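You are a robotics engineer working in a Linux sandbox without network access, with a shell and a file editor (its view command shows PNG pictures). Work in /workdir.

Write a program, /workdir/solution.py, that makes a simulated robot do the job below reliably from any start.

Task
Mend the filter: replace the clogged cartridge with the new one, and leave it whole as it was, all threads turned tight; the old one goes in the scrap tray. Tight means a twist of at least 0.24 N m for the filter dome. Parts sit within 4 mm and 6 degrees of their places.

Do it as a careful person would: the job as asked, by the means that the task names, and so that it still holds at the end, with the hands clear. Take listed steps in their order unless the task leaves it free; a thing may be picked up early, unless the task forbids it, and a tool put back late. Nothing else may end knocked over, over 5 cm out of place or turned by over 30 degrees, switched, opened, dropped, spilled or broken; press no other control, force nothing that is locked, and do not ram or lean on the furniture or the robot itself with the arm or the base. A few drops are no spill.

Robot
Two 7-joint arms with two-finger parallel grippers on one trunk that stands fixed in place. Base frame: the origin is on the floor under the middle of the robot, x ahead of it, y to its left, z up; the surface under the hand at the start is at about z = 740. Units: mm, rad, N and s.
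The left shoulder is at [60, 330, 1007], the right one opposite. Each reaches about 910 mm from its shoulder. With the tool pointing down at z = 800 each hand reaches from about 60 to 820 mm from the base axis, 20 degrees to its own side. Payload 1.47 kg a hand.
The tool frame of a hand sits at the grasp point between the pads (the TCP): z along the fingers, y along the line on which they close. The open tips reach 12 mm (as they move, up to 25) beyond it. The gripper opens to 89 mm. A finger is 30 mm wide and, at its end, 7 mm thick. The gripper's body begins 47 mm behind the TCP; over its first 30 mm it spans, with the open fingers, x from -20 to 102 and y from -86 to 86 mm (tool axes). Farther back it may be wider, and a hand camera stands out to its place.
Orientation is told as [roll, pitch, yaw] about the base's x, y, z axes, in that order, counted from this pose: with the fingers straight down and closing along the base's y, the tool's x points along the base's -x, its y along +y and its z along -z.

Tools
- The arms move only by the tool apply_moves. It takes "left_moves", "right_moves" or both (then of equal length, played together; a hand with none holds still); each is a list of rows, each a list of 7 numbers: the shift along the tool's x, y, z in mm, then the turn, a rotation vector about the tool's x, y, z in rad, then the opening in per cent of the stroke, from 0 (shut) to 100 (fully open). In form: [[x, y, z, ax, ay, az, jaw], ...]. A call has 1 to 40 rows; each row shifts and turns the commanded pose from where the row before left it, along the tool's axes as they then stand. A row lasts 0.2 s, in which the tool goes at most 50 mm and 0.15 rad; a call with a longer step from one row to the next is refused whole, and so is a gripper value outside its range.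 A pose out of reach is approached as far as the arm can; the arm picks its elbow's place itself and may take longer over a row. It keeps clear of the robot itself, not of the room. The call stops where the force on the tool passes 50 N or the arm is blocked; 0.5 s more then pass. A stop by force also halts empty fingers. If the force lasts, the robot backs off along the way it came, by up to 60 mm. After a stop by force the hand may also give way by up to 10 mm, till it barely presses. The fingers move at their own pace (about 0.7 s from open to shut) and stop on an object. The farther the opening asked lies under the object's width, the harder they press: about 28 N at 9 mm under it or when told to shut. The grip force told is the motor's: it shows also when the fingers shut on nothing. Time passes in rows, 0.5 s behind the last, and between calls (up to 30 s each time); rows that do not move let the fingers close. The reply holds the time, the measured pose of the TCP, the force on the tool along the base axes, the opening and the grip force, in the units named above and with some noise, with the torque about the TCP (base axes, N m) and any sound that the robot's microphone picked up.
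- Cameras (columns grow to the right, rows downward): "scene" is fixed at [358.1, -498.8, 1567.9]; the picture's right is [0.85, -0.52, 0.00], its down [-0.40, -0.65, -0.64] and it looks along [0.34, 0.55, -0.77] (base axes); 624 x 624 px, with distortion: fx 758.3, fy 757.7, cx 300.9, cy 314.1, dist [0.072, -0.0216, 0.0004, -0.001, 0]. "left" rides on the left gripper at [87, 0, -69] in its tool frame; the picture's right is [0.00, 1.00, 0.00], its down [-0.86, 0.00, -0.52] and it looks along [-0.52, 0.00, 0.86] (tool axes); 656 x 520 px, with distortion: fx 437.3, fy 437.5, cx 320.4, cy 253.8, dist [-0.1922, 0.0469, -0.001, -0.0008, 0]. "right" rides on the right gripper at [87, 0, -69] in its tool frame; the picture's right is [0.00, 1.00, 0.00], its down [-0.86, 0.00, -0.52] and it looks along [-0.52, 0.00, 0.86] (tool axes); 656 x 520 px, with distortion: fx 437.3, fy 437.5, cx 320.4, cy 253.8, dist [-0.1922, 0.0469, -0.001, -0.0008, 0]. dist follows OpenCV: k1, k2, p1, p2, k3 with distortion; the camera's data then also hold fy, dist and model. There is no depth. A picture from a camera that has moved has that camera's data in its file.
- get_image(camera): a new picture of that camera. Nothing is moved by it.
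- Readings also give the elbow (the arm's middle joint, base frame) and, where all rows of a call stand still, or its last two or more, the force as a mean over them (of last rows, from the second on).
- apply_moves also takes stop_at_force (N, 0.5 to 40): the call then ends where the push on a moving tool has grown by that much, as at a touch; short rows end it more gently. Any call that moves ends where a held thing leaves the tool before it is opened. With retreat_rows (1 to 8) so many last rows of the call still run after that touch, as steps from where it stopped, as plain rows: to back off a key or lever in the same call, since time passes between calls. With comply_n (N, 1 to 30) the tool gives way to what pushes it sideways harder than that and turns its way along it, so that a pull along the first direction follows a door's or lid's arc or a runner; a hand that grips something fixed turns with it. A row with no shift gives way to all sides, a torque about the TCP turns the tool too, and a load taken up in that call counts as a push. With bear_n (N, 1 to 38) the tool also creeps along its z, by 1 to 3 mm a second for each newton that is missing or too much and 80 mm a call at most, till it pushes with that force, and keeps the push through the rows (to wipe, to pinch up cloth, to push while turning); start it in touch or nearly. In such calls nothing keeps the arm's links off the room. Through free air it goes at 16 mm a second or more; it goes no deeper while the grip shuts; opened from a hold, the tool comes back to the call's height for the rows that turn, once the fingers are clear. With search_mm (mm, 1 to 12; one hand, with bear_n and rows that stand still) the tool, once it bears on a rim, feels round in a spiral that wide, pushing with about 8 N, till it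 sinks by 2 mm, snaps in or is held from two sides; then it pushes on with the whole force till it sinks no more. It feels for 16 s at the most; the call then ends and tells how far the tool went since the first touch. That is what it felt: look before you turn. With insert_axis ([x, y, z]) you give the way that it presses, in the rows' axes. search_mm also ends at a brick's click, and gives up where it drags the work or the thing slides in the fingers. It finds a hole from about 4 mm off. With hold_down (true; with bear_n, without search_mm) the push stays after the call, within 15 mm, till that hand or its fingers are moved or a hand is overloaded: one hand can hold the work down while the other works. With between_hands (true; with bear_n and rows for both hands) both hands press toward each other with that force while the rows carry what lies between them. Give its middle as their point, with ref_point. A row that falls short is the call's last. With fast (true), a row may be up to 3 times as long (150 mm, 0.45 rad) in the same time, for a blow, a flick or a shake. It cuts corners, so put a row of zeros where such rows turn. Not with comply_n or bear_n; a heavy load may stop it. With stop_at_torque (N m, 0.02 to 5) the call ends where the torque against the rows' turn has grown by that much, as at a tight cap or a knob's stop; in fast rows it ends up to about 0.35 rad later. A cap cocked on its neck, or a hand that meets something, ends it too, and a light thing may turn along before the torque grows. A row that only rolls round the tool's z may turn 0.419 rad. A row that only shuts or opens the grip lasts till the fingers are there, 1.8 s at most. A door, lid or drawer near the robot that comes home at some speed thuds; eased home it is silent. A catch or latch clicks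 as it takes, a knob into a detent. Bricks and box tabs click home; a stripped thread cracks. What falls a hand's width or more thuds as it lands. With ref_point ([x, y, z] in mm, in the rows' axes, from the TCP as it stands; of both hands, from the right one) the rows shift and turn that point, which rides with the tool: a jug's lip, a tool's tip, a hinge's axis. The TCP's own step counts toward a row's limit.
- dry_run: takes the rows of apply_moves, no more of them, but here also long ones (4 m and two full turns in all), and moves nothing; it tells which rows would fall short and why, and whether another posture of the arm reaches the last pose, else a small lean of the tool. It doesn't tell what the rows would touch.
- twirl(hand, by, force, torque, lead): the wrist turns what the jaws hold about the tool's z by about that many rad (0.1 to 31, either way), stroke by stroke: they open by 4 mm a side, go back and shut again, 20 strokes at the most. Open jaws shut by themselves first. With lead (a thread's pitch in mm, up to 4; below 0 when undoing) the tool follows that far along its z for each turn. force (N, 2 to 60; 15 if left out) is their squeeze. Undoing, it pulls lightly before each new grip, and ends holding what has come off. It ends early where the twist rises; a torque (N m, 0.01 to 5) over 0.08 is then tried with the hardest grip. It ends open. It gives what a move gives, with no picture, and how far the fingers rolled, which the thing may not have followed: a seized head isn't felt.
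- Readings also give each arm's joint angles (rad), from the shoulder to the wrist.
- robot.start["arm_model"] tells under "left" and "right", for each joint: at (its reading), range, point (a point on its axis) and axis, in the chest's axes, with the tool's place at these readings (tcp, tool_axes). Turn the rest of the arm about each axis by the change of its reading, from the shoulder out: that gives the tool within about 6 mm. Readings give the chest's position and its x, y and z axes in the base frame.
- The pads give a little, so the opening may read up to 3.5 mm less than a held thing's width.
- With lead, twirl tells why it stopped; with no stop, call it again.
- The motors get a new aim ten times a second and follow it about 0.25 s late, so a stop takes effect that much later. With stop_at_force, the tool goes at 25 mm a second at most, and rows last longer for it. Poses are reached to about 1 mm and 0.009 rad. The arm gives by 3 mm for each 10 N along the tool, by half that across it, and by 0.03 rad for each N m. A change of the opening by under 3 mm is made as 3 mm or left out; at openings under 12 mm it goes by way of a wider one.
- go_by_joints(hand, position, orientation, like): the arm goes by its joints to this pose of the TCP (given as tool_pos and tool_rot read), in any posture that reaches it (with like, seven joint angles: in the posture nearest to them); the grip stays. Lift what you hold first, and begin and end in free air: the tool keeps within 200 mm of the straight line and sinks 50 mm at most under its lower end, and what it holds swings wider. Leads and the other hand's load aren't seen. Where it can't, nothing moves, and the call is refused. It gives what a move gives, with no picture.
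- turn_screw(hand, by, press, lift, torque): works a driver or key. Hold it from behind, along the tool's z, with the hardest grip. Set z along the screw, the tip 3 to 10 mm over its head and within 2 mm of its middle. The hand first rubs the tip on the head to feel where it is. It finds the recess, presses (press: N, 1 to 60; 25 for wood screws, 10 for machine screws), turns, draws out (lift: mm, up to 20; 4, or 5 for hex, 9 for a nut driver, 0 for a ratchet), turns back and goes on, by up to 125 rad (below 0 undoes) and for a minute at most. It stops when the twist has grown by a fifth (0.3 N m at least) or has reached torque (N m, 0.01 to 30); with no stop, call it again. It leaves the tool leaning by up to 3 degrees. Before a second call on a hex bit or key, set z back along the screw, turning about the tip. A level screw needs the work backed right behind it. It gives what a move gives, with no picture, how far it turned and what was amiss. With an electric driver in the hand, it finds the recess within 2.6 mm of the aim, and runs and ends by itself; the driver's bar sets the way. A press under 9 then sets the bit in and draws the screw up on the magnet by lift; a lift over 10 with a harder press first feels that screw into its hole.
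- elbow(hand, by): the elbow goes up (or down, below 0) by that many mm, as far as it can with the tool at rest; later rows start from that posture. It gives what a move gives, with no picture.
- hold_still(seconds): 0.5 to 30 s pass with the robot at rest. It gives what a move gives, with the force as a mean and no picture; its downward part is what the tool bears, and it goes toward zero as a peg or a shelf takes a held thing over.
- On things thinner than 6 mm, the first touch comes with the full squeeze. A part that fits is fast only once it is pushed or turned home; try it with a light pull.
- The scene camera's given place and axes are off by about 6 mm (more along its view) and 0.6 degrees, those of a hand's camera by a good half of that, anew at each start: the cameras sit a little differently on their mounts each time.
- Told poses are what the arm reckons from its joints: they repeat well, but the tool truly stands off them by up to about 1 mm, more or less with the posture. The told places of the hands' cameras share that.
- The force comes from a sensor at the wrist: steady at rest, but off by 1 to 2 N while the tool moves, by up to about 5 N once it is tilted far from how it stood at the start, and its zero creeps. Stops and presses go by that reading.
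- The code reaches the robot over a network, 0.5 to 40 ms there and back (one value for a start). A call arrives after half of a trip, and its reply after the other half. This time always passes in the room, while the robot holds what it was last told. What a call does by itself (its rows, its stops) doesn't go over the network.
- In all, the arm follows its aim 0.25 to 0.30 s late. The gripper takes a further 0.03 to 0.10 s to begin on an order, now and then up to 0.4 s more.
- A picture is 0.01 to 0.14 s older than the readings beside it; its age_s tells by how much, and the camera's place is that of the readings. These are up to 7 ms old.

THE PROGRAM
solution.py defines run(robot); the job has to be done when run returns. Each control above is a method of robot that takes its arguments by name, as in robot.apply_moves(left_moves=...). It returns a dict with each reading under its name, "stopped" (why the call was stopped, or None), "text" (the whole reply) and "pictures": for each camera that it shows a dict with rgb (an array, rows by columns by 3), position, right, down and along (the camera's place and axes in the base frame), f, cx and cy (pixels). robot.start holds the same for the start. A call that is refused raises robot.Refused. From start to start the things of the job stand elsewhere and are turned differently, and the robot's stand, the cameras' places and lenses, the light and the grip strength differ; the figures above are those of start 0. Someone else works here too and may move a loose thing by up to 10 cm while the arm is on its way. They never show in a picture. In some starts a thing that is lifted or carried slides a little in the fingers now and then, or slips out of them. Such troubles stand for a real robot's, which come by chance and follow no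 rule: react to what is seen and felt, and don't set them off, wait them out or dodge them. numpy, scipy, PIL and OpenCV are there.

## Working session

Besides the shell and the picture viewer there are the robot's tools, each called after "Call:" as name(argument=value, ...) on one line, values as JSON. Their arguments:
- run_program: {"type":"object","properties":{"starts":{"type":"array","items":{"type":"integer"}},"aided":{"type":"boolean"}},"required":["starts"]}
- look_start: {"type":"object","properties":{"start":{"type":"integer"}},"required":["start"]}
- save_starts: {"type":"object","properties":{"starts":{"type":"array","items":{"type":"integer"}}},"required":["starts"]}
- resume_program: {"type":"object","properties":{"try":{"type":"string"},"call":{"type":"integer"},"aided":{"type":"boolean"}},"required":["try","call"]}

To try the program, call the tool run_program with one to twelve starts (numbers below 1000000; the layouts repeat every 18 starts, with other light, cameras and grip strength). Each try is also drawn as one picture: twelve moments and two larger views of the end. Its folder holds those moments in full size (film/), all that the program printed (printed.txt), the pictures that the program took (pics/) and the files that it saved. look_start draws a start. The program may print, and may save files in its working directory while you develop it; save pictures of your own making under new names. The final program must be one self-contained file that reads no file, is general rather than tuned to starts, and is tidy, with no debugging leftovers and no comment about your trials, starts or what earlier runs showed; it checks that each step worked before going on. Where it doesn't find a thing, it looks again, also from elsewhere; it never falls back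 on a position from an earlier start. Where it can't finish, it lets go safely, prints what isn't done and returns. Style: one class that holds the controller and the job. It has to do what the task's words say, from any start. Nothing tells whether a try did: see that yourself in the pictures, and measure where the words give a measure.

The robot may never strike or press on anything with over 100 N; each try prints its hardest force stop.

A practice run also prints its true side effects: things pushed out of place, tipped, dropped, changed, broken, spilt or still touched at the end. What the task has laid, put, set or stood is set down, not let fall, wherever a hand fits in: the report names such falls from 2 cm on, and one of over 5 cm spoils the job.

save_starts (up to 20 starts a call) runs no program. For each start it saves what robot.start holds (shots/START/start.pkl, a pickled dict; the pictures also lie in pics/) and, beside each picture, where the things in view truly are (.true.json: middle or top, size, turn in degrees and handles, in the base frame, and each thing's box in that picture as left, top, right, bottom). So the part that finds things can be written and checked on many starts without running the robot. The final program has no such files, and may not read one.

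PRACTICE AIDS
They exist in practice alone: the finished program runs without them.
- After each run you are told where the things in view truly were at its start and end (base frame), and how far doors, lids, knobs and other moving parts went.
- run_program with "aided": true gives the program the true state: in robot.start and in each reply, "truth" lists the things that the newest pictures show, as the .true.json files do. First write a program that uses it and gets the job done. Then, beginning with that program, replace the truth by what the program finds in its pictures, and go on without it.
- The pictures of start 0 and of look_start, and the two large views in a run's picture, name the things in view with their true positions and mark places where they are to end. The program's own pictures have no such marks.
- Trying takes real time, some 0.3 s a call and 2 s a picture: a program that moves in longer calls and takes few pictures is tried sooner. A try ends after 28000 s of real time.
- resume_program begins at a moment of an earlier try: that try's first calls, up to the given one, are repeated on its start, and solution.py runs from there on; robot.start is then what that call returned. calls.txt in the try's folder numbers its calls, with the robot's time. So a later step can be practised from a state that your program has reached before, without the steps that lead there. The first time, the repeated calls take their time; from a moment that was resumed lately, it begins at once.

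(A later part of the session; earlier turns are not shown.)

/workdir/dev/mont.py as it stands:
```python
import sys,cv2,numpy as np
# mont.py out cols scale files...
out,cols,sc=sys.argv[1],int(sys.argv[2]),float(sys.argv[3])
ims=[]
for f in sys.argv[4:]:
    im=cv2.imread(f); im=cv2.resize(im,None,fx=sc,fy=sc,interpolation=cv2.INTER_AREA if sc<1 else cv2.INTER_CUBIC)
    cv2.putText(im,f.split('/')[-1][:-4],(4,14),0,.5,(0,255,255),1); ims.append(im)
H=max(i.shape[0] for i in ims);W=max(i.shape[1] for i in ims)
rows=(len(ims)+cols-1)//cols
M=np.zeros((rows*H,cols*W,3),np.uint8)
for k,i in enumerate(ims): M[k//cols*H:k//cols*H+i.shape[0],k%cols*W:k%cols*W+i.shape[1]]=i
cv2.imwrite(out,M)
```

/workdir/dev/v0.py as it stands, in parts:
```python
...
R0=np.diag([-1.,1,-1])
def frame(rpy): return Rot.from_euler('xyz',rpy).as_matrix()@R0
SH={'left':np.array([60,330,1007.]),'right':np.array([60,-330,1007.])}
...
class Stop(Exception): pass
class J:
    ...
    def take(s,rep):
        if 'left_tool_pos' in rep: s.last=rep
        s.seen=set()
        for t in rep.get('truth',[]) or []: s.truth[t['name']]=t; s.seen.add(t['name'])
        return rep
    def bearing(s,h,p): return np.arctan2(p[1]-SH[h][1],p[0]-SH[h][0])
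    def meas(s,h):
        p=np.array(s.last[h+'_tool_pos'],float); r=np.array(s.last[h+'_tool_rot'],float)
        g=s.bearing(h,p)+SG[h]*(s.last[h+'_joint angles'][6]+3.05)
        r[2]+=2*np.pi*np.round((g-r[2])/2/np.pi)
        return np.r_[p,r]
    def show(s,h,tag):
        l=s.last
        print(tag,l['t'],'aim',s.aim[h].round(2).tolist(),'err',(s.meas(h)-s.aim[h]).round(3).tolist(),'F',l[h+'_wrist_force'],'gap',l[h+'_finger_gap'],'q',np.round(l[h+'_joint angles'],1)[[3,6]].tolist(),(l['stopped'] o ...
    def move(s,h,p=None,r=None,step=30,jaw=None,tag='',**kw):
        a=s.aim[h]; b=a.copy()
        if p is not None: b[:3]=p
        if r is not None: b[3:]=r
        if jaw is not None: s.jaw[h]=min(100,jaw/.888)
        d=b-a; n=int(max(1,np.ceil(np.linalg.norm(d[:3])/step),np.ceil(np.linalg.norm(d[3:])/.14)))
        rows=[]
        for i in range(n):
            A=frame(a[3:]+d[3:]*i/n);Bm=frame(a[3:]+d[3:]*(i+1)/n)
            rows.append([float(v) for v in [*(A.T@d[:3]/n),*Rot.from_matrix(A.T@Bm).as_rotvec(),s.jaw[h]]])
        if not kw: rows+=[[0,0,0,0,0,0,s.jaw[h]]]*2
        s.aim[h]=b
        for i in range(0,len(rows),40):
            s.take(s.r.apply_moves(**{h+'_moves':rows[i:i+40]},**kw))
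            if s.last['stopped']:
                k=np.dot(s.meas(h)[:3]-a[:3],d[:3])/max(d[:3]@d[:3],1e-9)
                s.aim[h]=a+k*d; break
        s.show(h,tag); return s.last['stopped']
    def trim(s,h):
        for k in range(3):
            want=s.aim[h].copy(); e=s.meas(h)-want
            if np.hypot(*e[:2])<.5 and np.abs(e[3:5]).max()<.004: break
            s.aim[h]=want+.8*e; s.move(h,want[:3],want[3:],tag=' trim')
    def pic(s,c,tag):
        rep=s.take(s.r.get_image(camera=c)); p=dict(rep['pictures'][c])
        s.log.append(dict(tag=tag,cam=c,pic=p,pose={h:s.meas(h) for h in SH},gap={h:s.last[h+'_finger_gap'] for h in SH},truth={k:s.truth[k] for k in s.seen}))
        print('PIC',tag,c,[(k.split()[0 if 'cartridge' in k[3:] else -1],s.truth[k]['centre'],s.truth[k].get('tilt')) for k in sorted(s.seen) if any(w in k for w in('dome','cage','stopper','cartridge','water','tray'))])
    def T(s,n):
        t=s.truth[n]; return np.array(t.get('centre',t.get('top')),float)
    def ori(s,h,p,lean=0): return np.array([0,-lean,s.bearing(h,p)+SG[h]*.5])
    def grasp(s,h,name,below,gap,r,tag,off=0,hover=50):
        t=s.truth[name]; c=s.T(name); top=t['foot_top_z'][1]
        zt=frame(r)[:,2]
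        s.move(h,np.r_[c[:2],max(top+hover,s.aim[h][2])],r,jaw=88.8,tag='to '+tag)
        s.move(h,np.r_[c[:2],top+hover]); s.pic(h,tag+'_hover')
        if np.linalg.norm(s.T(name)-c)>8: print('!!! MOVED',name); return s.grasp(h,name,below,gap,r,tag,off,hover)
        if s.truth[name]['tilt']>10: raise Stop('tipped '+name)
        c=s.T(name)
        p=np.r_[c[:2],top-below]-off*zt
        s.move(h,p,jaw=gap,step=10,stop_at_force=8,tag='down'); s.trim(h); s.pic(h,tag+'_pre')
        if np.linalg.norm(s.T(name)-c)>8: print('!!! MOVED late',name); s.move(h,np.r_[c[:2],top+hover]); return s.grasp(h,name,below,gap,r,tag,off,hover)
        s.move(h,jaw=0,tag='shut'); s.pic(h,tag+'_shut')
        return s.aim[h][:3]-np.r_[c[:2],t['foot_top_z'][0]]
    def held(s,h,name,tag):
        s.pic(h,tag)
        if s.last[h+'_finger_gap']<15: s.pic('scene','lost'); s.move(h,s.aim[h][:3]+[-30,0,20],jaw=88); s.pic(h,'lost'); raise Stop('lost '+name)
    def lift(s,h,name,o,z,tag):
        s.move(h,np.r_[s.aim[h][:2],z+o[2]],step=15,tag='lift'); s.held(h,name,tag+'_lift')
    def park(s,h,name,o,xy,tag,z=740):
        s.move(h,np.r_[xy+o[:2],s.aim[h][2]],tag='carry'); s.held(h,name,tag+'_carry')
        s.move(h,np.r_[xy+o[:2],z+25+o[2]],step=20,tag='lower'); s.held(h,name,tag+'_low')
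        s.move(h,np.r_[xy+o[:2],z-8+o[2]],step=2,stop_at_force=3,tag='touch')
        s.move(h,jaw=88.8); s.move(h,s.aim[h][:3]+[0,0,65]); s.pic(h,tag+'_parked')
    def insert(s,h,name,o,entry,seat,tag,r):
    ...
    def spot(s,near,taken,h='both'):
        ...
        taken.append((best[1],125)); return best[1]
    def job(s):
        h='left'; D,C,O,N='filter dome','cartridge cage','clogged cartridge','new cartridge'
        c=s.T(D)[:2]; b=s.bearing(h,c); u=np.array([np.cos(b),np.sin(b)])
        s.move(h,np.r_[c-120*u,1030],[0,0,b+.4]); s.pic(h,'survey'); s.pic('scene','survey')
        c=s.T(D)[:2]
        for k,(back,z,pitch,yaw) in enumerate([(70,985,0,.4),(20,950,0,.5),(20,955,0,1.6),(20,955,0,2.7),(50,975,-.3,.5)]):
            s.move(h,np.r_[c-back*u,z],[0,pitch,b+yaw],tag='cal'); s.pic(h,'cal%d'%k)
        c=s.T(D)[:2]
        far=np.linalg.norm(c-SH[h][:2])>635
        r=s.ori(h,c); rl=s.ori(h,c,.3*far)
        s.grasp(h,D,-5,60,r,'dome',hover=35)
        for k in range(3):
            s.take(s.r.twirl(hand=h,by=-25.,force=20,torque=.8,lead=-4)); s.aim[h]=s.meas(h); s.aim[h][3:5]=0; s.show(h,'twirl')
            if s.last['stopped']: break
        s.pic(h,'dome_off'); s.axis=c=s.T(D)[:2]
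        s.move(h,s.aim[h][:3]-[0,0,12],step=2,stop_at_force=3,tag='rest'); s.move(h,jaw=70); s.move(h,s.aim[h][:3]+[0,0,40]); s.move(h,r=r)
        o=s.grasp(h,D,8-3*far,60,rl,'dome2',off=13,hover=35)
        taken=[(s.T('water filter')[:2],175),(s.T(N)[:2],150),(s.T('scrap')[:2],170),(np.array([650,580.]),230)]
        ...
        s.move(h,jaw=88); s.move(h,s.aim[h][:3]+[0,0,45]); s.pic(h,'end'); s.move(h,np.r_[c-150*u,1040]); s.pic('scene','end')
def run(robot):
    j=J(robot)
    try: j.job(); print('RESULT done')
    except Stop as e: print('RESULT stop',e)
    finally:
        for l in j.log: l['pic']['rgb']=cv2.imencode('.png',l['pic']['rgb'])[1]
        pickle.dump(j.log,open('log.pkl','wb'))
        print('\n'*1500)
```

```bash
cd /workdir; grep -v '^PIC\|^$' runs/008_start1/printed.txt | sed -n '12,32p;52,62p' | cut -c1-210;  grep -v '^PIC\|^$' runs/008_start9/printed.txt | sed -n '15,27p' | cut -c1-170; ls runs/008_start9/film; python3 dev/mont.py v/a.png 3 0.9 $(ls runs/008_start9/pics/*scene.png | tail -1) $(ls runs/008_start9/film/* | sed -n '7p;12p')
```

```text
shut 22.9 aim [493.0, -61.0, 922.0, 0.0, 0.0, -0.23] err [0.0, 0.3, 0.6, 0.0, 0.0, -0.007] F [-0.2, 0.3, 0.2] gap 37.6 q [1.6, -2.8]  []
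twirl 88.3 aim [492.9, -61.0, 938.4, 0.0, 0.0, 5.18] err [0.0, 0.0, 0.0, -0.017, 0.004, 0.0] F [0.3, 0.6, -1.2] gap 37.6 q [1.6, 2.6] it has come off its thread and is still held ['fingers rolled: -17.977', 'st
rest 90.0 aim [492.9, -61.0, 932.6, 0.0, 0.0, 5.18] err [0.3, 0.1, 0.0, -0.017, 0.006, 0.0] F [-0.2, 0.4, 0.2] gap 37.6 q [1.6, 2.6] stopped in row 6 (left hand): the force on the tool changed by as much as was
 91.3 aim [492.9, -61.0, 932.6, 0.0, 0.0, 5.18] err [0.3, 0.2, -0.1, -0.017, 0.006, 0.0] F [0.0, 0.1, 0.2] gap 69.6 q [1.6, 2.6]  []
 92.6 aim [492.9, -61.0, 972.6, 0.0, 0.0, 5.18] err [0.4, 0.2, -0.3, -0.017, 0.006, 0.0] F [-0.2, -0.1, -0.1] gap 69.6 q [1.5, 2.7]  []
 101.9 aim [492.9, -61.0, 972.6, 0.0, 0.0, -0.23] err [0.4, 0.2, 0.1, -0.009, 0.016, -0.001] F [-0.5, -0.2, 0.5] gap 69.6 q [1.5, -2.6]  []
to dome2 103.1 aim [493.0, -60.0, 972.6, 0.0, -0.0, -0.23] err [0.8, 0.5, 0.1, -0.009, 0.016, -0.001] F [-0.3, -0.1, 0.3] gap 88.8 q [1.5, -2.6]  []
 104.2 aim [493.0, -60.0, 962.0, 0.0, -0.0, -0.23] err [0.7, 0.2, -0.4, -0.009, 0.016, -0.001] F [-0.1, 0.0, 0.0] gap 88.8 q [1.5, -2.6]  []
down 106.0 aim [493.0, -60.0, 932.0, 0.0, -0.0, -0.23] err [0.0, 0.2, -0.3, -0.009, 0.016, -0.001] F [0.1, -0.2, 0.0] gap 59.5 q [1.6, -2.6]  []
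 trim 107.1 aim [493.0, -60.0, 932.0, 0.0, -0.0, -0.23] err [-0.1, 0.0, 0.0, 0.0, 0.002, 0.0] F [0.0, -0.4, 0.1] gap 59.5 q [1.6, -2.5]  []
shut 108.7 aim [493.0, -60.0, 932.0, 0.0, -0.0, -0.23] err [-0.2, -0.6, 0.1, 0.0, 0.002, -0.002] F [-2.7, -0.6, 0.5] gap 37.6 q [1.6, -2.5]  []
spots [ 360. -170.] [380.  10.] [420. 130.]
lift 111.3 aim [493.0, -60.0, 1048.0, 0.0, -0.0, -0.23] err [0.6, -0.6, 0.2, 0.0, 0.002, -0.002] F [0.5, 0.2, -1.1] gap 37.6 q [1.3, -2.6]  []
carry 113.7 aim [420.0, 130.0, 1048.0, 0.0, -0.0, -0.23] err [0.7, 0.0, 0.2, 0.0, 0.002, -0.002] F [0.4, 0.4, -1.1] gap 37.6 q [2.0, -2.9]  []
lower 116.1 aim [420.0, 130.0, 923.0, 0.0, -0.0, -0.23] err [0.2, -0.3, 0.2, 0.0, 0.0, -0.002] F [-0.2, 0.1, -1.2] gap 37.6 q [2.3, -2.9]  []
touch 119.7 aim [420.0, 130.0, 899.4, 0.0, 0.0, -0.23] err [1.0, -0.4, 0.0, 0.0, 0.0, -0.002] F [-0.2, 0.4, 0.0] gap 37.6 q [2.4, -2.9] stopped in row 15 (left hand): the force on the tool changed by as much as
 121.2 aim [420.0, 130.0, 899.4, 0.0, 0.0, -0.23] err [0.9, -0.4, 0.0, 0.0, 0.0, -0.002] F [0.0, 0.0, 0.3] gap 88.8 q [2.4, -2.9]  []
 122.7 aim [420.0, 130.0, 964.4, 0.0, 0.0, -0.23] err [0.4, -0.1, 0.3, 0.0, 0.0, -0.002] F [0.5, -0.3, 0.3] gap 88.8 q [2.2, -2.9]  []
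 123.9 aim [420.0, 130.0, 965.0, 0.0, 0.0, -0.23] err [0.4, -0.1, -0.4, 0.0, 0.0, -0.002] F [0.4, -0.1, 0.1] gap 88.8 q [2.2, -2.9]  []
to cage 126.3 aim [488.0, -53.0, 965.0, 0.0, 0.0, -0.23] err [0.2, -0.3, -0.8, 0.0, 0.0, -0.002] F [-0.3, 0.0, 0.1] gap 88.8 q [1.6, -2.6]  []
 127.6 aim [488.0, -53.0, 917.0, 0.0, 0.0, -0.23] err [0.2, 0.3, -0.7, 0.0, 0.0, -0.002] F [0.0, 0.0, -0.3] gap 88.8 q [1.7, -2.5]  []
 169.7 aim [360.0, -170.0, 837.6, 0.0, 0.0, -0.23] err [0.5, -0.3, -0.1, 0.0, 0.0, 0.0] F [0.4, 0.2, 0.2] gap 88.8 q [1.7, -2.2]  []
 171.3 aim [360.0, -170.0, 902.6, 0.0, 0.0, -0.23] err [0.4, 0.1, -0.1, 0.0, 0.0, 0.0] F [0.3, -0.1, -0.5] gap 88.8 q [1.6, -2.2]  []
 172.7 aim [360.0, -170.0, 940.0, 0.0, 0.0, -0.23] err [0.5, 0.1, 0.2, 0.0, 0.0, -0.002] F [0.1, 0.1, 0.1] gap 88.8 q [1.6, -2.2]  []
 173.6 aim [487.0, -52.0, 940.0, 0.0, 0.0, -0.23] err [-97.9, -92.0, -0.4, -0.002, 0.0, 0.0] F [0.1, 0.2, -0.1] gap 88.8 q [1.6, -2.3]  []
 174.9 aim [487.0, -52.0, 900.0, 0.0, 0.0, -0.23] err [-98.6, -91.5, -0.6, 0.0, 0.002, 0.0] F [0.1, 0.5, 0.2] gap 88.8 q [1.7, -2.3]  []
 176.3 aim [487.0, -52.0, 940.0, 0.0, 0.0, -0.23] err [-98.4, -92.1, -0.1, 0.0, 0.0, -0.002] F [0.1, 0.0, 0.2] gap 88.8 q [1.6, -2.3]  []
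 179.1 aim [569.0, 188.0, 940.0, 0.0, 0.0, -0.23] err [-97.9, -91.7, -0.5, -0.002, 0.0, -0.002] F [0.0, 0.1, -0.1] gap 88.8 q [2.1, -2.8]  []
 181.6 aim [554.0, -402.0, 980.0, 0.0, 0.0, -0.01] err [-0.4, -0.1, 0.5, 0.0, 0.0, 0.0] F [0.1, 0.5, -0.3] gap 88.8 q [1.8, -2.7]  []
to old2 184.8 aim [360.0, -170.0, 980.0, 0.0, 0.0, -0.01] err [1.0, 0.2, 0.0, -0.002, 0.0, 0.0] F [-0.2, 0.4, 0.0] gap 88.8 q [2.4, -2.1]  []
 186.3 aim [360.0, -170.0, 890.0, 0.0, 0.0, -0.01] err [0.9, -0.1, 0.2, -0.002, 0.0, 0.0] F [-0.4, 0.4, -0.2] gap 88.8 q [2.6, -2.1]  []
down 189.0 aim [360.0, -170.0, 838.0, 0.0, 0.0, -0.01] err [0.3, 0.1, -0.4, -0.002, 0.002, 0.0] F [0.1, 0.4, 0.0] gap 80.0 q [2.6, -2.0]  []
rest 92.9 aim [735.7, 221.1, 931.9, 0.0, 0.0, 5.76] err [-0.9, -0.3, 0.0, -0.012, -0.007, 0.0] F [0.3, 0.1, -0.1] gap 37.7 q [0.9, 2.6] stopped in row 4 (left hand): the 
 94.6 aim [735.7, 221.1, 931.9, 0.0, 0.0, 5.76] err [-0.9, -0.3, 0.0, -0.012, -0.007, 0.0] F [0.3, 0.0, 0.2] gap 70.1 q [0.9, 2.6]  []
 96.0 aim [735.7, 221.1, 971.9, 0.0, 0.0, 5.76] err [0.0, 0.2, 0.4, -0.012, -0.007, 0.0] F [0.3, 0.2, 0.2] gap 70.1 q [0.6, 2.6]  []
 105.3 aim [735.7, 221.1, 971.9, 0.0, 0.0, 0.34] err [-0.3, 0.1, 0.1, -0.012, 0.007, 0.002] F [0.3, 0.1, 0.1] gap 70.1 q [0.6, -2.6]  []
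to dome2 106.9 aim [735.0, 220.0, 971.9, 0.0, -0.3, 0.34] err [-0.2, 0.2, 0.5, -0.019, 0.005, 0.004] F [0.2, 0.1, -0.1] gap 88.8 q [1.4, -2.5]  []
 108.0 aim [735.0, 220.0, 962.0, 0.0, -0.3, 0.34] err [-0.5, 0.3, 0.6, -0.019, 0.005, 0.004] F [0.2, 0.1, 0.3] gap 88.8 q [1.4, -2.5]  []
down 109.7 aim [731.38, 218.72, 934.42, 0.0, -0.3, 0.34] err [0.224, -0.724, 0.781, -0.019, 0.003, 0.004] F [0.2, 0.2, 0.5] gap 60.0 q [1.4, -2.5]  []
 trim 110.9 aim [731.38, 218.72, 934.42, 0.0, -0.3, 0.34] err [0.024, 0.076, -0.419, 0.0, 0.003, 0.004] F [0.5, 0.3, 0.2] gap 60.0 q [1.4, -2.4]  []
shut 112.5 aim [731.38, 218.72, 934.42, 0.0, -0.3, 0.34] err [-0.076, 0.576, -0.319, 0.0, 0.003, 0.004] F [-0.5, 1.7, 0.3] gap 37.7 q [1.4, -2.4]  []
spots [540.  60.] [580. 270.] [510. 380.]
lift 115.1 aim [731.38, 218.72, 1050.42, 0.0, -0.3, 0.34] err [-0.276, 0.176, -0.219, 0.0, 0.003, 0.004] F [0.3, 0.2, -1.2] gap 37.7 q [1.1, -2.5]  []
carry 118.1 aim [506.38, 378.72, 1050.42, 0.0, -0.3, 0.34] err [-0.276, -0.024, 0.381, 0.0, 0.003, 0.004] F [0.2, 0.2, -1.2] gap 37.7 q [2.2, -2.8]  []
lower 120.5 aim [506.38, 378.72, 925.42, 0.0, -0.3, 0.34] err [-1.376, -0.124, -0.419, 0.0, 0.003, 0.004] F [0.2, -0.1, -1.4] gap 37.7 q [2.5, -2.8]  []
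00_0s.png
01_16s.png
02_92s.png
03_118s.png
04_141s.png
05_160s.png
06_191s.png
07_216s.png
08_254s.png
09_300s.png
10_333s.png
11_418s.png
```

View /workdir/v/a.png

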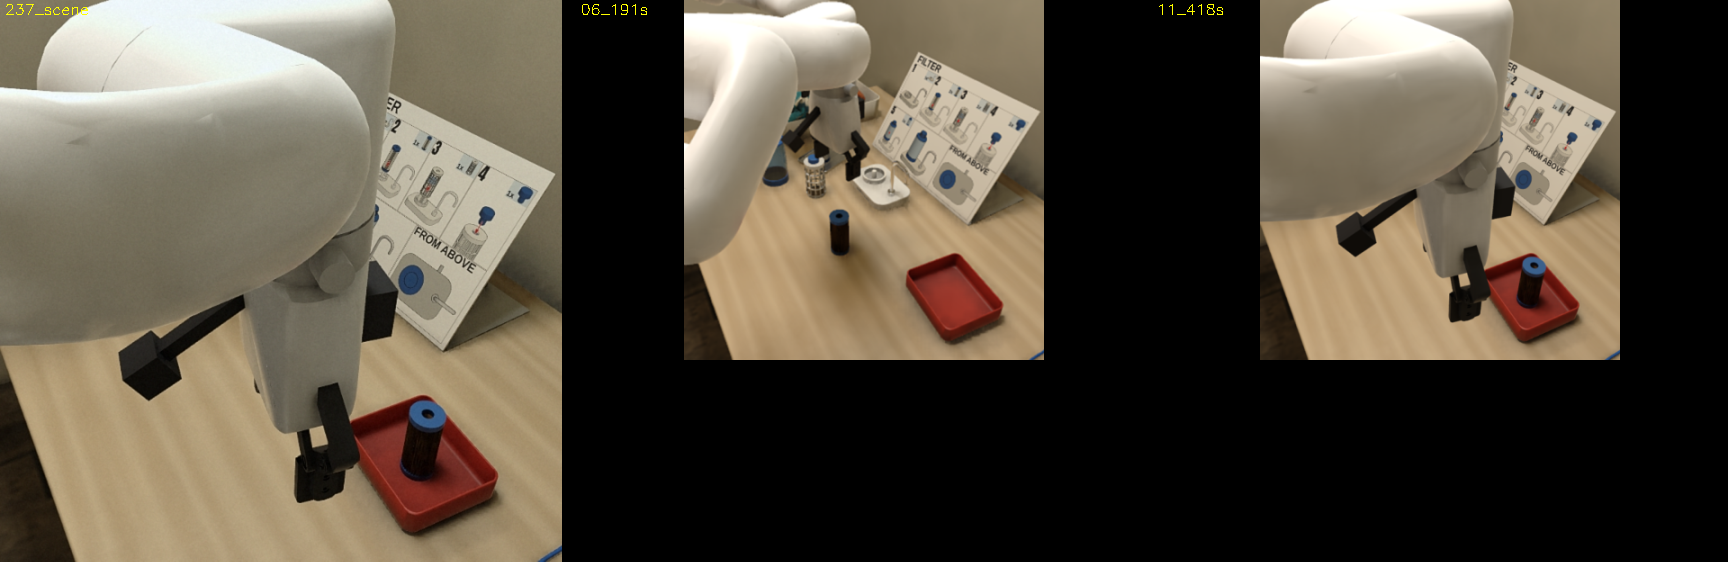

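```bash
cd /workdir; python3 - <<'EOF'
s=open('dev/v0.py').read()
i=s.index('    def job(s):'); j=s.index('def run(robot)')
job='''    def job(s):
        s.move('left',[420,400,1050])
        h='right'
        s.move(h,[400,-50,1050],[0,0,-1.3]); print(s.last['right_elbow'])
        s.move(h,[420,-80,1100],[0,-.9,-1.4]); print(s.last['right_elbow']); s.pic(h,'a')
        s.move(h,[400,-80,1150],[0,-1.3,-1.9]); print(s.last['right_elbow']); s.pic(h,'b')
        print(s.truth.keys()); print([t for k,t in s.truth.items() if 'shelf' in k or 'box' in k])
        h='left'
        s.move(h,[400,250,1050],[0,0,1.6]); s.move(h,[400,300,1150],[0,-1.1,1.6]); s.pic(h,'c')
'''
open('solution.py','w').write(s[:i]+job+s[j:])
EOF
grep '^PIC' runs/008_start9/printed.txt | sed "s/\[(.*('filter'/ /" | uniq -f2 | cut -c1-70 | grep -v scene | uniq -f3; python3 -c "
import pickle
print(pickle.load(open('shots/9/start.pkl','rb'))['pictures']['scene']['position'])"
```

```text
PIC survey left  , [743.0, 174.0, 810.0], 0)]
PIC dome_off left  , [742.0, 174.0, 810.0], 0)]
PIC dome_lift left  , [739.0, 179.0, 810.0], 0)]
PIC end left  , [734.0, 178.0, 810.0], 0)]
[ 244.2 -526.7 1438.4]
```

Call:
run_program(starts=[9], aided=true)

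```text
start 9: the program ran to its end; ended at 13 s after 9 calls; force stops 0; side effects: none; picture: runs/009_start9/film.png
truly, at the start (base frame, mm): water filter middle [743.0, 174.0, 810.0], turned -91.0 degrees; new cartridge middle [662.0, 399.0, 794.0], turned 113.0 degrees; cartridge cage middle [735.0, 220.0, 816.0], turned -91.0 degrees; sealing stopper middle [735.0, 220.0, 865.0], turned -91.0 degrees; filter dome middle [735.0, 220.0, 841.0], turned -91.0 degrees; clogged cartridge middle [735.0, 220.0, 814.0], turned -91.0 degrees; scrap top [664.0, -172.0, 744.0], turned -95.0 degrees
truly, at the end (base frame, mm): water filter middle [743.0, 174.0, 810.0], turned -91.0 degrees; new cartridge middle [662.0, 399.0, 794.0], turned 113.0 degrees; cartridge cage middle [735.0, 220.0, 816.0], turned -91.0 degrees; sealing stopper middle [735.0, 220.0, 865.0], turned -91.0 degrees; filter dome middle [735.0, 220.0, 841.0], turned -91.0 degrees; clogged cartridge middle [735.0, 220.0, 814.0], turned -91.0 degrees; scrap top [664.0, -172.0, 744.0], turned -95.0 degrees; steel dish middle [662.0, 399.0, 745.0], turned -67.0 degrees
-1.0, -0.9, 5.0] gap 88.8 q [0.5, -1.1]  []
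[217.0, -112.0, 1135.1]
PIC b right [('cage', [735.0, 220.0, 816.0], 0), ('clogged', [735.0, 220.0, 814.0], 0), ('dome', [735.0, 220.0, 841.0], 0), ('new', [662.0, 399.0, 794.0], 0), ('stopper', [735.0, 220.0, 865.0], 0), ('filter', [743.0, 174.0, 810.0], 0)]
dict_keys(['water filter', 'new cartridge', 'cartridge cage', 'sealing stopper', 'filter dome', 'clogged cartridge', 'scrap', 'steel dish', 'teal t-shirt', 'scrap tray'])
[]
 12.7 aim [400.0, 250.0, 1050.0, 0.0, 0.0, 1.6] err [-0.4, 0.1, -0.2, 0.002, -0.002, 0.002] F [0.7, 0.4, 0.1] gap 88.8 q [2.2, -1.1]  []
 13.4 aim [400.0, 300.0, 1150.0, 0.0, -1.1, 1.6] err [0.5, -48.6, -96.4, 0.002, 1.067, 0.0] F [0.4, 0.4, 0.2] gap 88.8 q [2.2, -1.1]  []
PIC c left [('cage', [735.0, 220.0, 816.0], 0), ('clogged', [735.0, 220.0, 814.0], 0), ('dome', [735.0, 220.0, 841.0], 0), ('new', [662.0, 399.0, 794.0], 0), ('stopper', [735.0, 220.0, 865.0], 0), ('filter', [743.0, 174.0, 810.0], 0)]
RESULT done
```

```bash
cd /workdir; grep -v '^$' runs/009_start9/printed.txt | cut -c1-330 | grep -v PIC; python3 dev/mont.py v/a.png 3 0.8 $(ls runs/009_start9/pics/*.png | tail -3)
```

```text
 2.0 aim [420.0, 400.0, 1050.0, 0.0, -0.0, 0.0] err [0.3, -0.5, 0.1, 0.0, 0.0, 0.0] F [0.4, 0.3, 0.0] gap 88.8 q [2.1, -2.8]  []
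 5.0 aim [400.0, -50.0, 1050.0, 0.0, 0.0, -1.3] err [0.3, -0.2, -0.4, -0.005, 0.0, 0.003] F [0.3, -0.5, 0.3] gap 88.8 q [1.9, -1.2]  []
[68.0, -316.9, 1304.0]
 7.3 aim [420.0, -80.0, 1100.0, 0.0, -0.9, -1.4] err [0.1, -0.8, 0.1, 0.0, -0.001, 0.0] F [-0.4, 0.3, 2.9] gap 88.8 q [1.4, -0.8]  []
[151.1, -228.0, 1271.0]
 9.3 aim [400.0, -80.0, 1150.0, 0.0, -1.3, -1.9] err [-0.3, -0.2, 0.2, -0.014, 0.0, 0.012] F [-1.0, -0.9, 5.0] gap 88.8 q [0.5, -1.1]  []
[217.0, -112.0, 1135.1]
dict_keys(['water filter', 'new cartridge', 'cartridge cage', 'sealing stopper', 'filter dome', 'clogged cartridge', 'scrap', 'steel dish', 'teal t-shirt', 'scrap tray'])
[]
 12.7 aim [400.0, 250.0, 1050.0, 0.0, 0.0, 1.6] err [-0.4, 0.1, -0.2, 0.002, -0.002, 0.002] F [0.7, 0.4, 0.1] gap 88.8 q [2.2, -1.1]  []
 13.4 aim [400.0, 300.0, 1150.0, 0.0, -1.1, 1.6] err [0.5, -48.6, -96.4, 0.002, 1.067, 0.0] F [0.4, 0.4, 0.2] gap 88.8 q [2.2, -1.1]  []
RESULT done
```

View /workdir/v/a.png

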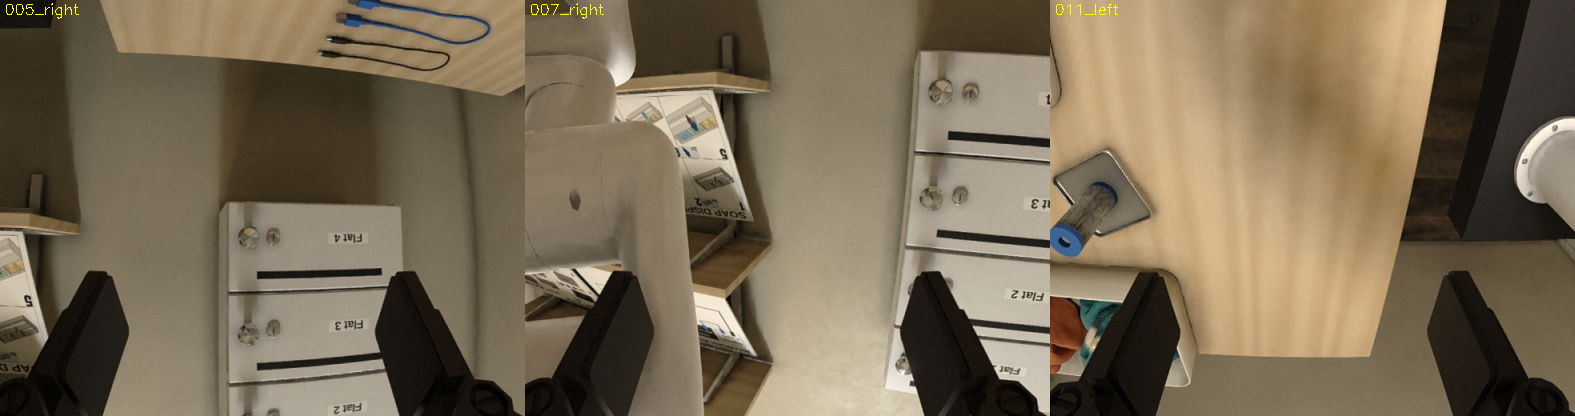

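```bash
cd /workdir
python3 - <<'EOF'
s=open('dev/v0.py').read()
s=s.replace("""                s.aim[h]=a+k*d; break
""","""                s.aim[h]=a+k*d; break
        if np.linalg.norm(s.meas(h)[:3]-s.aim[h][:3])>5: print('!!! SHORT',s.last['text'].split('\\n')[-1][:200],[x for x in s.last['text'].split('\\n') if 'row' in x]); s.show(h,tag); s.aim[h]=s.meas(h); raise Stop('short')
""")
s=s.replace("'q',np.round(l[h+'_joint angles'],1)[[3,6]].tolist(),","'q',np.round(l[h+'_joint angles'],1)[[3,6]].tolist(),'el',np.round(l[h+'_elbow']).tolist(),")
i=s.index('    def job(s):'); j=s.index('def run(robot)')
job='''    def leanpose(s,h,foot,o,R0_,lean):
        b=s.bearing(h,foot); L=Rot.from_rotvec(lean*np.array([np.sin(b),-np.cos(b),0])).as_matrix()
        r=Rot.from_matrix(L@frame(R0_)@R0).as_euler('xyz'); r[2]+=2*np.pi*np.round((R0_[2]-r[2])/2/np.pi)
        return foot+L@o,r
    def job(s):
        h='left'; D,C,O,N='filter dome','cartridge cage','clogged cartridge','new cartridge'
        c=s.T(D)[:2]; b=s.bearing(h,c); u=np.array([np.cos(b),np.sin(b)])
        rest=np.array([470,min(s.aim['right'][1],c[1]-340),1030]); s.move('right',rest,s.ori('right',rest)-[0,0,.3],tag='rest')
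        s.move(h,np.r_[c-120*u,1030],[0,0,b+.4]); s.pic(h,'survey')
        c=s.T(D)[:2]
        for k,(back,z,pitch,yaw) in enumerate([(20,950,0,.5),(20,955,0,1.6),(20,955,0,2.7),(50,975,-.3,.5)]):
            s.move(h,np.r_[c-back*u,z],[0,pitch,b+yaw],tag='cal'); s.pic(h,'cal%d'%k)
        c=s.T(D)[:2]
        lean=max(0,(np.linalg.norm(c-SH[h][:2])-640)/400)
        r=s.ori(h,c)
        s.grasp(h,D,-5,60,r,'dome',hover=35)
        for k in range(3):
            s.take(s.r.twirl(hand=h,by=-25.,force=20,torque=.8,lead=-4)); s.aim[h]=s.meas(h); s.show(h,'twirl')
            if s.last['stopped']: break
        s.pic(h,'dome_off'); s.axis=c=s.T(D)[:2]
        o=np.array([0,0,s.aim[h][2]-s.truth[D]['foot_top_z'][0]]); r2=np.array([0,0,s.aim[h][5]]); c=s.aim[h][:2].copy()
        s.move(h,*s.leanpose(h,np.r_[c,800],o,r2,0),step=8); s.move(h,*s.leanpose(h,np.r_[c,890],o,r2,lean),step=12,tag='lift'); s.held(h,D,'dome_lift')
        taken=[(s.T('water filter')[:2],175),(s.T(N)[:2],150),(s.T('scrap')[:2],170),(np.array([650,580.]),230)]
        relay=np.linalg.norm(c-SH['right'][:2])>670
        pO=s.spot(c+[-100,-100],taken) if relay else None
        pC=s.spot(c+[-100,70],taken,'left'); pD=s.spot(c+[-100,170],taken,'left'); print('spots',pO,pC,pD)
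        s.move(h,np.r_[pD,890+o[2]],r2+[0,0,s.bearing(h,pD)-b]); s.park(h,D,o,pD,'dome')
        s.move(h,np.r_[s.aim[h][:2],965])
        o=s.grasp(h,C,5,72,r,'cage'); s.lift(h,C,o,888,'cage'); s.park(h,C,o,pC,'cage')
        s.move(h,np.r_[s.aim[h][:2],940])
        if relay:
            o=s.grasp(h,O,2,64,r,'old'); s.lift(h,O,o,888,'old'); s.park(h,O,o,pO,'old')
            s.move(h,np.r_[s.aim[h][:2],940])
        s.move(h,np.r_[s.T(N)[0]-100,max(s.T(N)[1],s.T(O)[1]+330),970],s.ori(h,s.T(N)))
        h='right'; rr=s.ori(h,s.T(O))-[0,0,.2]
        s.move(h,np.r_[s.T('scrap')[:2]-[90,0],980],s.ori(h,s.T('scrap'))); s.pic(h,'tray')
        o=s.grasp(h,O,2,80,rr,'old2'); s.lift(h,O,o,800 if relay else 890,'old2'); s.move(h,r=s.ori(h,s.T('scrap'))); s.park(h,O,o,s.T('scrap')[:2],'old2',744)
        s.move(h,np.r_[s.aim[h][:2],1000]); s.move('right',rest,s.ori('right',rest)-[0,0,.3],tag='rest')
        h='left'; s.axis=c=s.T(C)[:2]*0+s.axis
        s.move(h,np.r_[c,950],r); s.move(h,np.r_[c,900]); s.pic(h,'socket'); s.move(h,np.r_[c,940])
        o=s.grasp(h,N,2,64,s.ori(h,s.T(N)),'new'); s.lift(h,N,o,815,'new'); s.insert(h,N,o,795,764,'new',r); s.axis=c=s.T(N)[:2]
        s.move(h,np.r_[s.aim[h][:2],950])
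        o=s.grasp(h,C,5,72,r,'cage2'); s.lift(h,C,o,888,'cage2'); s.insert(h,C,o,864,766,'cage2',r)
        s.move(h,np.r_[s.aim[h][:2],950])
        o=s.grasp(h,D,-5,60,r,'dome3',hover=35); s.lift(h,D,o,892,'dome3')
        s.move(h,*s.leanpose(h,np.r_[c+[-25,65],892],o,r,lean)); s.held(h,D,'dome3_side')
        s.move(h,*s.leanpose(h,np.r_[c,892],o,r,lean)); s.held(h,D,'dome3_over')
        s.move(h,*s.leanpose(h,np.r_[c,795],o,r,0),step=8); s.trim(h); s.held(h,D,'dome3_low')
        s.move(h,np.r_[c,765]+o,step=3,stop_at_force=3,tag='insert'); s.pic(h,'dome3_seated')
        s.take(s.r.twirl(hand=h,by=22.,force=20,torque=.3,lead=4)); s.aim[h]=s.meas(h); s.show(h,'twirl')
        s.move(h,jaw=0)
        s.take(s.r.apply_moves(left_moves=[[0,0,0,0,0,.02,0]]*3+[[0,0,0,0,0,0,0]]*2)); print('TORQUE',s.last['left_ft_torque'])
        s.move(h,jaw=88); s.move(h,s.aim[h][:3]+[0,0,45]); s.pic(h,'end'); s.move(h,np.r_[c-150*u,1040])
'''
s=s[:i]+job+s[j:]
s=s.replace("s.trim(h); s.pic(h,tag+'_pre')","s.trim(h); s.pic(h,tag+'_pre')").replace("s.move(h,jaw=0,tag='shut'); s.pic(h,tag+'_shut')","s.move(h,jaw=0,tag='shut')")
s=s.replace("print('\\n'*1500)","print(' '*3000)")
open('dev/v0.py','w').write(s)
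EOF
cp dev/v0.py solution.py
```

```text
(no output)
```

Call:
run_program(starts=[2,4,5,7,11,13,15,17], aided=true)

```text
start 2: the program ran to its end; ended at 366 s after 167 calls; force stops 0; side effects: none; picture: runs/010_start2/film.png
truly, at the start (base frame, mm): water filter middle [577.0, 86.0, 810.0], turned -126.0 degrees; new cartridge middle [672.0, 311.0, 794.0], turned 123.0 degrees; cartridge cage middle [597.0, 128.0, 816.0], turned -126.0 degrees; filter dome middle [597.0, 128.0, 841.0], turned -126.0 degrees; clogged cartridge middle [597.0, 128.0, 814.0], turned -126.0 degrees; scrap top [729.0, -235.0, 744.0], turned -82.0 degrees; steel dish middle [672.0, 311.0, 745.0], turned -57.0 degrees
truly, at the end (base frame, mm): water filter middle [575.0, 90.0, 810.0], turned -140.0 degrees; new cartridge middle [605.0, 125.0, 814.0], turned 90.0 degrees; cartridge cage middle [605.0, 125.0, 816.0], turned -141.0 degrees; filter dome middle [605.0, 126.0, 841.0], turned -2.0 degrees; clogged cartridge middle [730.0, -235.0, 794.0], turned -148.0 degrees; scrap top [729.0, -235.0, 744.0], turned -82.0 degrees; network plug middle [616.0, -388.0, 746.0], turned 90.0 degrees; bottom letter boxes door middle [597.0, -556.0, 1070.0], turned to 0.0 degrees (shut 0.0, open 105.0); scrap tray middle [729.0, -235.0, 760.0], turned -82.0 degrees; steel dish middle [672.0, 311.0, 745.0], turned -57.0 degrees; network plug middle [616.0, -432.0, 746.0], turned 90.0 degrees; power plug middle [618.0, -488.0, 745.0], turned 90.0 degrees; blue network lead middle [748.0, -410.0, 743.0]
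truly, parts that move: bottom letter boxes door turns from 0 (shut) to 105 (open) degrees: 0 at the start, 0 to 0 on the way, 0 at the end

start 4: the program ran to its end; ended at 246 s after 135 calls; force stops 0; side effects: none; picture: runs/010_start4/film.png
truly, at the start (base frame, mm): water filter middle [715.0, 23.0, 810.0], turned -64.0 degrees; new cartridge middle [718.0, 298.0, 794.0], turned 72.0 degrees; cartridge cage middle [687.0, 61.0, 816.0], turned -64.0 degrees; filter dome middle [687.0, 61.0, 841.0], turned -64.0 degrees; clogged cartridge middle [687.0, 61.0, 814.0], turned -64.0 degrees; scrap top [645.0, -262.0, 744.0], turned -117.0 degrees
truly, at the end (base frame, mm): water filter middle [715.0, 23.0, 810.0], turned -64.0 degrees; new cartridge middle [687.0, 61.0, 814.0], turned 52.0 degrees; cartridge cage middle [588.0, 65.0, 766.0], turned 5.0 degrees; sealing stopper middle [602.0, -32.0, 754.0], turned 94.0 degrees; filter dome middle [567.0, 271.0, 816.0], turned -121.0 degrees; clogged cartridge middle [645.0, -261.0, 794.0], turned -79.0 degrees; scrap top [645.0, -262.0, 744.0], turned -117.0 degrees; steel dish middle [718.0, 298.0, 745.0], turned -108.0 degrees; scrap tray middle [645.0, -262.0, 760.0], turned -117.0 degrees; network plug middle [616.0, -438.0, 746.0], turned 90.0 degrees; network plug middle [616.0, -482.0, 746.0], turned 90.0 degrees; power plug middle [618.0, -538.0, 745.0], turned 90.0 degrees; filter leaflet middle [953.0, 32.0, 873.0], turned -88.0 degrees; blue network lead middle [748.0, -460.0, 743.0]; power plug middle [618.0, -582.0, 745.0], turned 90.0 degrees; teal t-shirt middle [680.0, 533.0, 781.0], its own corners (two of the hem, then the upper outer ends) [[744.0, 533.0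, 746.0], [683.0, 530.0, 746.0], [645.0, 627.0, 746.0], [730.0, 452.0, 746.0]], the middle of its top edge [605.0, 562.0, 751.0], 18% lying open

start 5: the program ran to its end; ended at 138 s after 52 calls; force stops 0; side effects: none; picture: runs/010_start5/film.png
truly, at the start (base frame, mm): water filter middle [644.0, 86.0, 810.0], turned -154.0 degrees; new cartridge middle [647.0, 359.0, 794.0], turned 125.0 degrees; cartridge cage middle [682.0, 113.0, 816.0], turned -154.0 degrees; filter dome middle [682.0, 113.0, 841.0], turned -154.0 degrees; clogged cartridge middle [682.0, 113.0, 814.0], turned -154.0 degrees; scrap top [629.0, -239.0, 744.0], turned -89.0 degrees
truly, at the end (base frame, mm): water filter middle [644.0, 86.0, 810.0], turned -154.0 degrees; new cartridge middle [647.0, 359.0, 794.0], turned 125.0 degrees; cartridge cage middle [680.0, 114.0, 816.0], turned -160.0 degrees; filter dome middle [487.0, 350.0, 816.0], turned 178.0 degrees; clogged cartridge middle [682.0, 114.0, 814.0], turned -154.0 degrees; scrap top [629.0, -239.0, 744.0], turned -89.0 degrees; scrap tray middle [629.0, -239.0, 760.0], turned -89.0 degrees; steel dish middle [647.0, 359.0, 745.0], turned -55.0 degrees; bottom letter boxes door middle [597.0, -556.0, 1070.0], turned to 0.0 degrees (shut 0.0, open 105.0); network plug middle [616.0, -388.0, 746.0], turned 90.0 degrees; network plug middle [616.0, -432.0, 746.0], turned 90.0 degrees; power plug middle [618.0, -488.0, 745.0], turned 90.0 degrees; blue network lead middle [748.0, -410.0, 743.0]; power plug middle [618.0, -532.0, 745.0], turned 90.0 degrees
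truly, parts that move: bottom letter boxes door turns from 0 (shut) to 105 (open) degrees: 0 at the start, 0 to 0 on the way, 0 at the end

start 7: the program ran to its end; ended at 337 s after 156 calls; force stops 0; side effects: none; picture: runs/010_start7/film.png
truly, at the start (base frame, mm): water filter middle [591.0, -65.0, 810.0], turned -85.0 degrees; new cartridge middle [630.0, 330.0, 794.0], turned 61.0 degrees; cartridge cage middle [578.0, -19.0, 816.0], turned -85.0 degrees; filter dome middle [578.0, -19.0, 841.0], turned -85.0 degrees; clogged cartridge middle [578.0, -19.0, 814.0], turned -85.0 degrees; scrap top [573.0, -300.0, 744.0], turned -92.0 degrees; scrap tray middle [573.0, -300.0, 760.0], turned -92.0 degrees; network plug middle [566.0, -438.0, 746.0], turned 90.0 degrees; bottom letter boxes door middle [547.0, -606.0, 1070.0], turned to 0.0 degrees (shut 0.0, open 105.0)
truly, at the end (base frame, mm): water filter middle [591.0, -65.0, 810.0], turned -85.0 degrees; new cartridge middle [578.0, -19.0, 814.0], turned 25.0 degrees; cartridge cage middle [579.0, -18.0, 816.0], turned -103.0 degrees; sealing stopper middle [578.0, -19.0, 865.0], turned -103.0 degrees; filter dome middle [585.0, -15.0, 852.0], turned 78.0 degrees; clogged cartridge middle [574.0, -301.0, 794.0], turned -101.0 degrees; scrap top [573.0, -300.0, 744.0], turned -92.0 degrees; bottom letter boxes door middle [547.0, -606.0, 1070.0], turned to 0.0 degrees (shut 0.0, open 105.0); scrap tray middle [573.0, -300.0, 760.0], turned -92.0 degrees; network plug middle [566.0, -438.0, 746.0], turned 90.0 degrees; network plug middle [566.0, -482.0, 746.0], turned 90.0 degrees; power plug middle [568.0, -538.0, 745.0], turned 90.0 degrees; power plug middle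 [568.0, -582.0, 745.0], turned 90.0 degrees; blue network lead middle [698.0, -460.0, 743.0]; black power lead middle [698.0, -560.0, 742.0]; steel dish middle [630.0, 330.0, 745.0], turned -119.0 degrees
truly, parts that move: bottom letter boxes door turns from 0 (shut) to 105 (open) degrees: 0 at the start, 0 to 0 on the way, 0 at the end

start 11: the program ran to its end; ended at 261 s after 148 calls; force stops 0; side effects: none; picture: runs/010_start11/film.png
truly, at the start (base frame, mm): water filter middle [530.0, -31.0, 810.0], turned -148.0 degrees; new cartridge middle [600.0, 260.0, 794.0], turned 99.0 degrees; cartridge cage middle [564.0, 1.0, 816.0], turned -148.0 degrees; sealing stopper middle [564.0, 1.0, 865.0], turned -148.0 degrees; filter dome middle [564.0, 1.0, 841.0], turned -148.0 degrees; clogged cartridge middle [564.0, 1.0, 814.0], turned -148.0 degrees; scrap top [564.0, -277.0, 744.0], turned -118.0 degrees; scrap tray middle [564.0, -277.0, 760.0], turned -118.0 degrees; steel dish middle [600.0, 260.0, 745.0], turned -81.0 degrees
truly, at the end (base frame, mm): water filter middle [530.0, -31.0, 810.0], turned -148.0 degrees; new cartridge middle [565.0, 1.0, 814.0], turned 70.0 degrees; cartridge cage middle [566.0, 1.0, 816.0], turned -143.0 degrees; sealing stopper middle [563.0, -1.0, 875.0], turned -144.0 degrees; filter dome middle [357.0, 91.0, 776.0], turned 3.0 degrees; clogged cartridge middle [564.0, -278.0, 794.0], turned -166.0 degrees; scrap top [564.0, -277.0, 744.0], turned -118.0 degrees; scrap tray middle [564.0, -277.0, 760.0], turned -118.0 degrees; bottom letter boxes door middle [547.0, -656.0, 1070.0], turned to 0.0 degrees (shut 0.0, open 105.0); network plug middle [566.0, -488.0, 746.0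], turned 90.0 degrees; network plug middle [566.0, -532.0, 746.0], turned 90.0 degrees; steel dish middle [600.0, 260.0, 745.0], turned -81.0 degrees; power plug middle [568.0, -588.0, 745.0], turned 90.0 degrees; blue network lead middle [698.0, -510.0, 743.0]; power plug middle [568.0, -632.0, 745.0], turned 90.0 degrees; filter leaflet middle [832.0, -164.0, 873.0], turned -95.0 degrees
truly, parts that move: bottom letter boxes door turns from 0 (shut) to 105 (open) degrees: 0 at the start, 0 to 0 on the way, 0 at the end

start 13: the program ran to its end; ended at 366 s after 175 calls; force stops 0; side effects: none; picture: runs/010_start13/film.png
truly, at the start (base frame, mm): water filter middle [683.0, 115.0, 810.0], turned -111.0 degrees; new cartridge middle [579.0, 395.0, 794.0], turned 74.0 degrees; cartridge cage middle [692.0, 162.0, 816.0], turned -111.0 degrees; sealing stopper middle [692.0, 162.0, 865.0], turned -111.0 degrees; filter dome middle [692.0, 162.0, 841.0], turned -111.0 degrees; clogged cartridge middle [692.0, 162.0, 814.0], turned -111.0 degrees; scrap top [627.0, -145.0, 744.0], turned -97.0 degrees; scrap tray middle [627.0, -145.0, 760.0], turned -97.0 degrees; network plug middle [566.0, -338.0, 746.0], turned 90.0 degrees; steel dish middle [579.0, 395.0, 745.0], turned -106.0 degrees; network plug middle [566.0, -382.0, 746.0], turned 90.0 degrees; bottom letter boxes door middle [547.0, -506.0, 1070.0], turned to 0.0 degrees (shut 0.0, open 105.0)
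truly, at the end (base frame, mm): water filter middle [677.0, 118.0, 810.0], turned -119.0 degrees; new cartridge middle [693.0, 163.0, 814.0], turned 45.0 degrees; cartridge cage middle [694.0, 162.0, 816.0], turned -118.0 degrees; sealing stopper middle [693.0, 163.0, 865.0], turned -118.0 degrees; filter dome middle [692.0, 162.0, 841.0], turned 10.0 degrees; clogged cartridge middle [628.0, -145.0, 794.0], turned -118.0 degrees; scrap top [627.0, -145.0, 744.0], turned -97.0 degrees; scrap tray middle [627.0, -145.0, 760.0], turned -97.0 degrees; network plug middle [566.0, -338.0, 746.0], turned 90.0 degrees; bottom letter boxes door middle [547.0, -506.0, 1070.0], turned to 0.0 degrees (shut 0.0, open 105.0); steel dish middle [579.0, 395.0, 745.0], turned -106.0 degrees; network plug middle [566.0, -382.0, 746.0], turned 90.0 degrees; power plug middle [568.0, -438.0, 745.0], turned 90.0 degrees; blue network lead middle [698.0, -360.0, 743.0]; filter leaflet middle [893.0, 74.0, 873.0], turned -89.0 degrees; power plug middle [568.0, -482.0, 745.0], turned 90.0 degrees
truly, parts that move: bottom letter boxes door turns from 0 (shut) to 105 (open) degrees: 0 at the start, 0 to 0 on the way, 0 at the end

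start 15: the program ran to its end; ended at 360 s after 171 calls; force stops 0; side effects: none; picture: runs/010_start15/film.png
truly, at the start (base frame, mm): water filter middle [635.0, -3.0, 810.0], turned -142.0 degrees; new cartridge middle [683.0, 214.0, 794.0], turned 67.0 degrees; cartridge cage middle [666.0, 32.0, 816.0], turned -142.0 degrees; filter dome middle [666.0, 32.0, 841.0], turned -142.0 degrees; clogged cartridge middle [666.0, 32.0, 814.0], turned -142.0 degrees; scrap top [726.0, -272.0, 744.0], turned -99.0 degrees; steel dish middle [683.0, 214.0, 745.0], turned -113.0 degrees
truly, at the end (base frame, mm): water filter middle [635.0, -3.0, 810.0], turned -142.0 degrees; new cartridge middle [666.0, 32.0, 814.0], turned 52.0 degrees; cartridge cage middle [667.0, 33.0, 816.0], turned -142.0 degrees; filter dome middle [666.0, 33.0, 841.0], turned 11.0 degrees; clogged cartridge middle [726.0, -271.0, 794.0], turned -155.0 degrees; scrap top [726.0, -272.0, 744.0], turned -99.0 degrees; steel dish middle [683.0, 214.0, 745.0], turned -113.0 degrees; scrap tray middle [726.0, -272.0, 760.0], turned -99.0 degrees; network plug middle [666.0, -488.0, 746.0], turned 90.0 degrees; network plug middle [666.0, -532.0, 746.0], turned 90.0 degrees; power plug middle [668.0, -588.0, 745.0], turned 90.0 degrees

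start 17: the program ran to its end; ended at 342 s after 153 calls; force stops 0; side effects: none; picture: runs/010_start17/film.png
truly, at the start (base frame, mm): water filter middle [596.0, -29.0, 810.0], turned -19.0 degrees; new cartridge middle [582.0, 233.0, 794.0], turned 127.0 degrees; cartridge cage middle [549.0, -22.0, 816.0], turned -19.0 degrees; filter dome middle [549.0, -22.0, 841.0], turned -19.0 degrees; clogged cartridge middle [549.0, -22.0, 814.0], turned -19.0 degrees; scrap top [601.0, -227.0, 744.0], turned -94.0 degrees; steel dish middle [582.0, 233.0, 745.0], turned -53.0 degrees; scrap tray middle [601.0, -227.0, 760.0], turned -94.0 degrees
truly, at the end (base frame, mm): water filter middle [596.0, -29.0, 810.0], turned -19.0 degrees; new cartridge middle [550.0, -22.0, 814.0], turned 102.0 degrees; cartridge cage middle [551.0, -22.0, 816.0], turned -19.0 degrees; filter dome middle [549.0, -22.0, 841.0], turned 128.0 degrees; clogged cartridge middle [601.0, -228.0, 794.0], turned -29.0 degrees; scrap top [601.0, -227.0, 744.0], turned -94.0 degrees; network plug middle [566.0, -438.0, 746.0], turned 90.0 degrees; network plug middle [566.0, -482.0, 746.0], turned 90.0 degrees; scrap tray middle [601.0, -227.0, 760.0], turned -94.0 degrees; power plug middle [568.0, -538.0, 745.0], turned 90.0 degrees; steel dish middle [582.0, 233.0, 745.0], turned -53.0 degrees; power plug middle [568.0, -582.0, 745.0], turned 90.0 degrees; blue network lead middle [698.0, -460.0, 743.0]; black power lead middle [698.0, -560.0, 742.0]
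```

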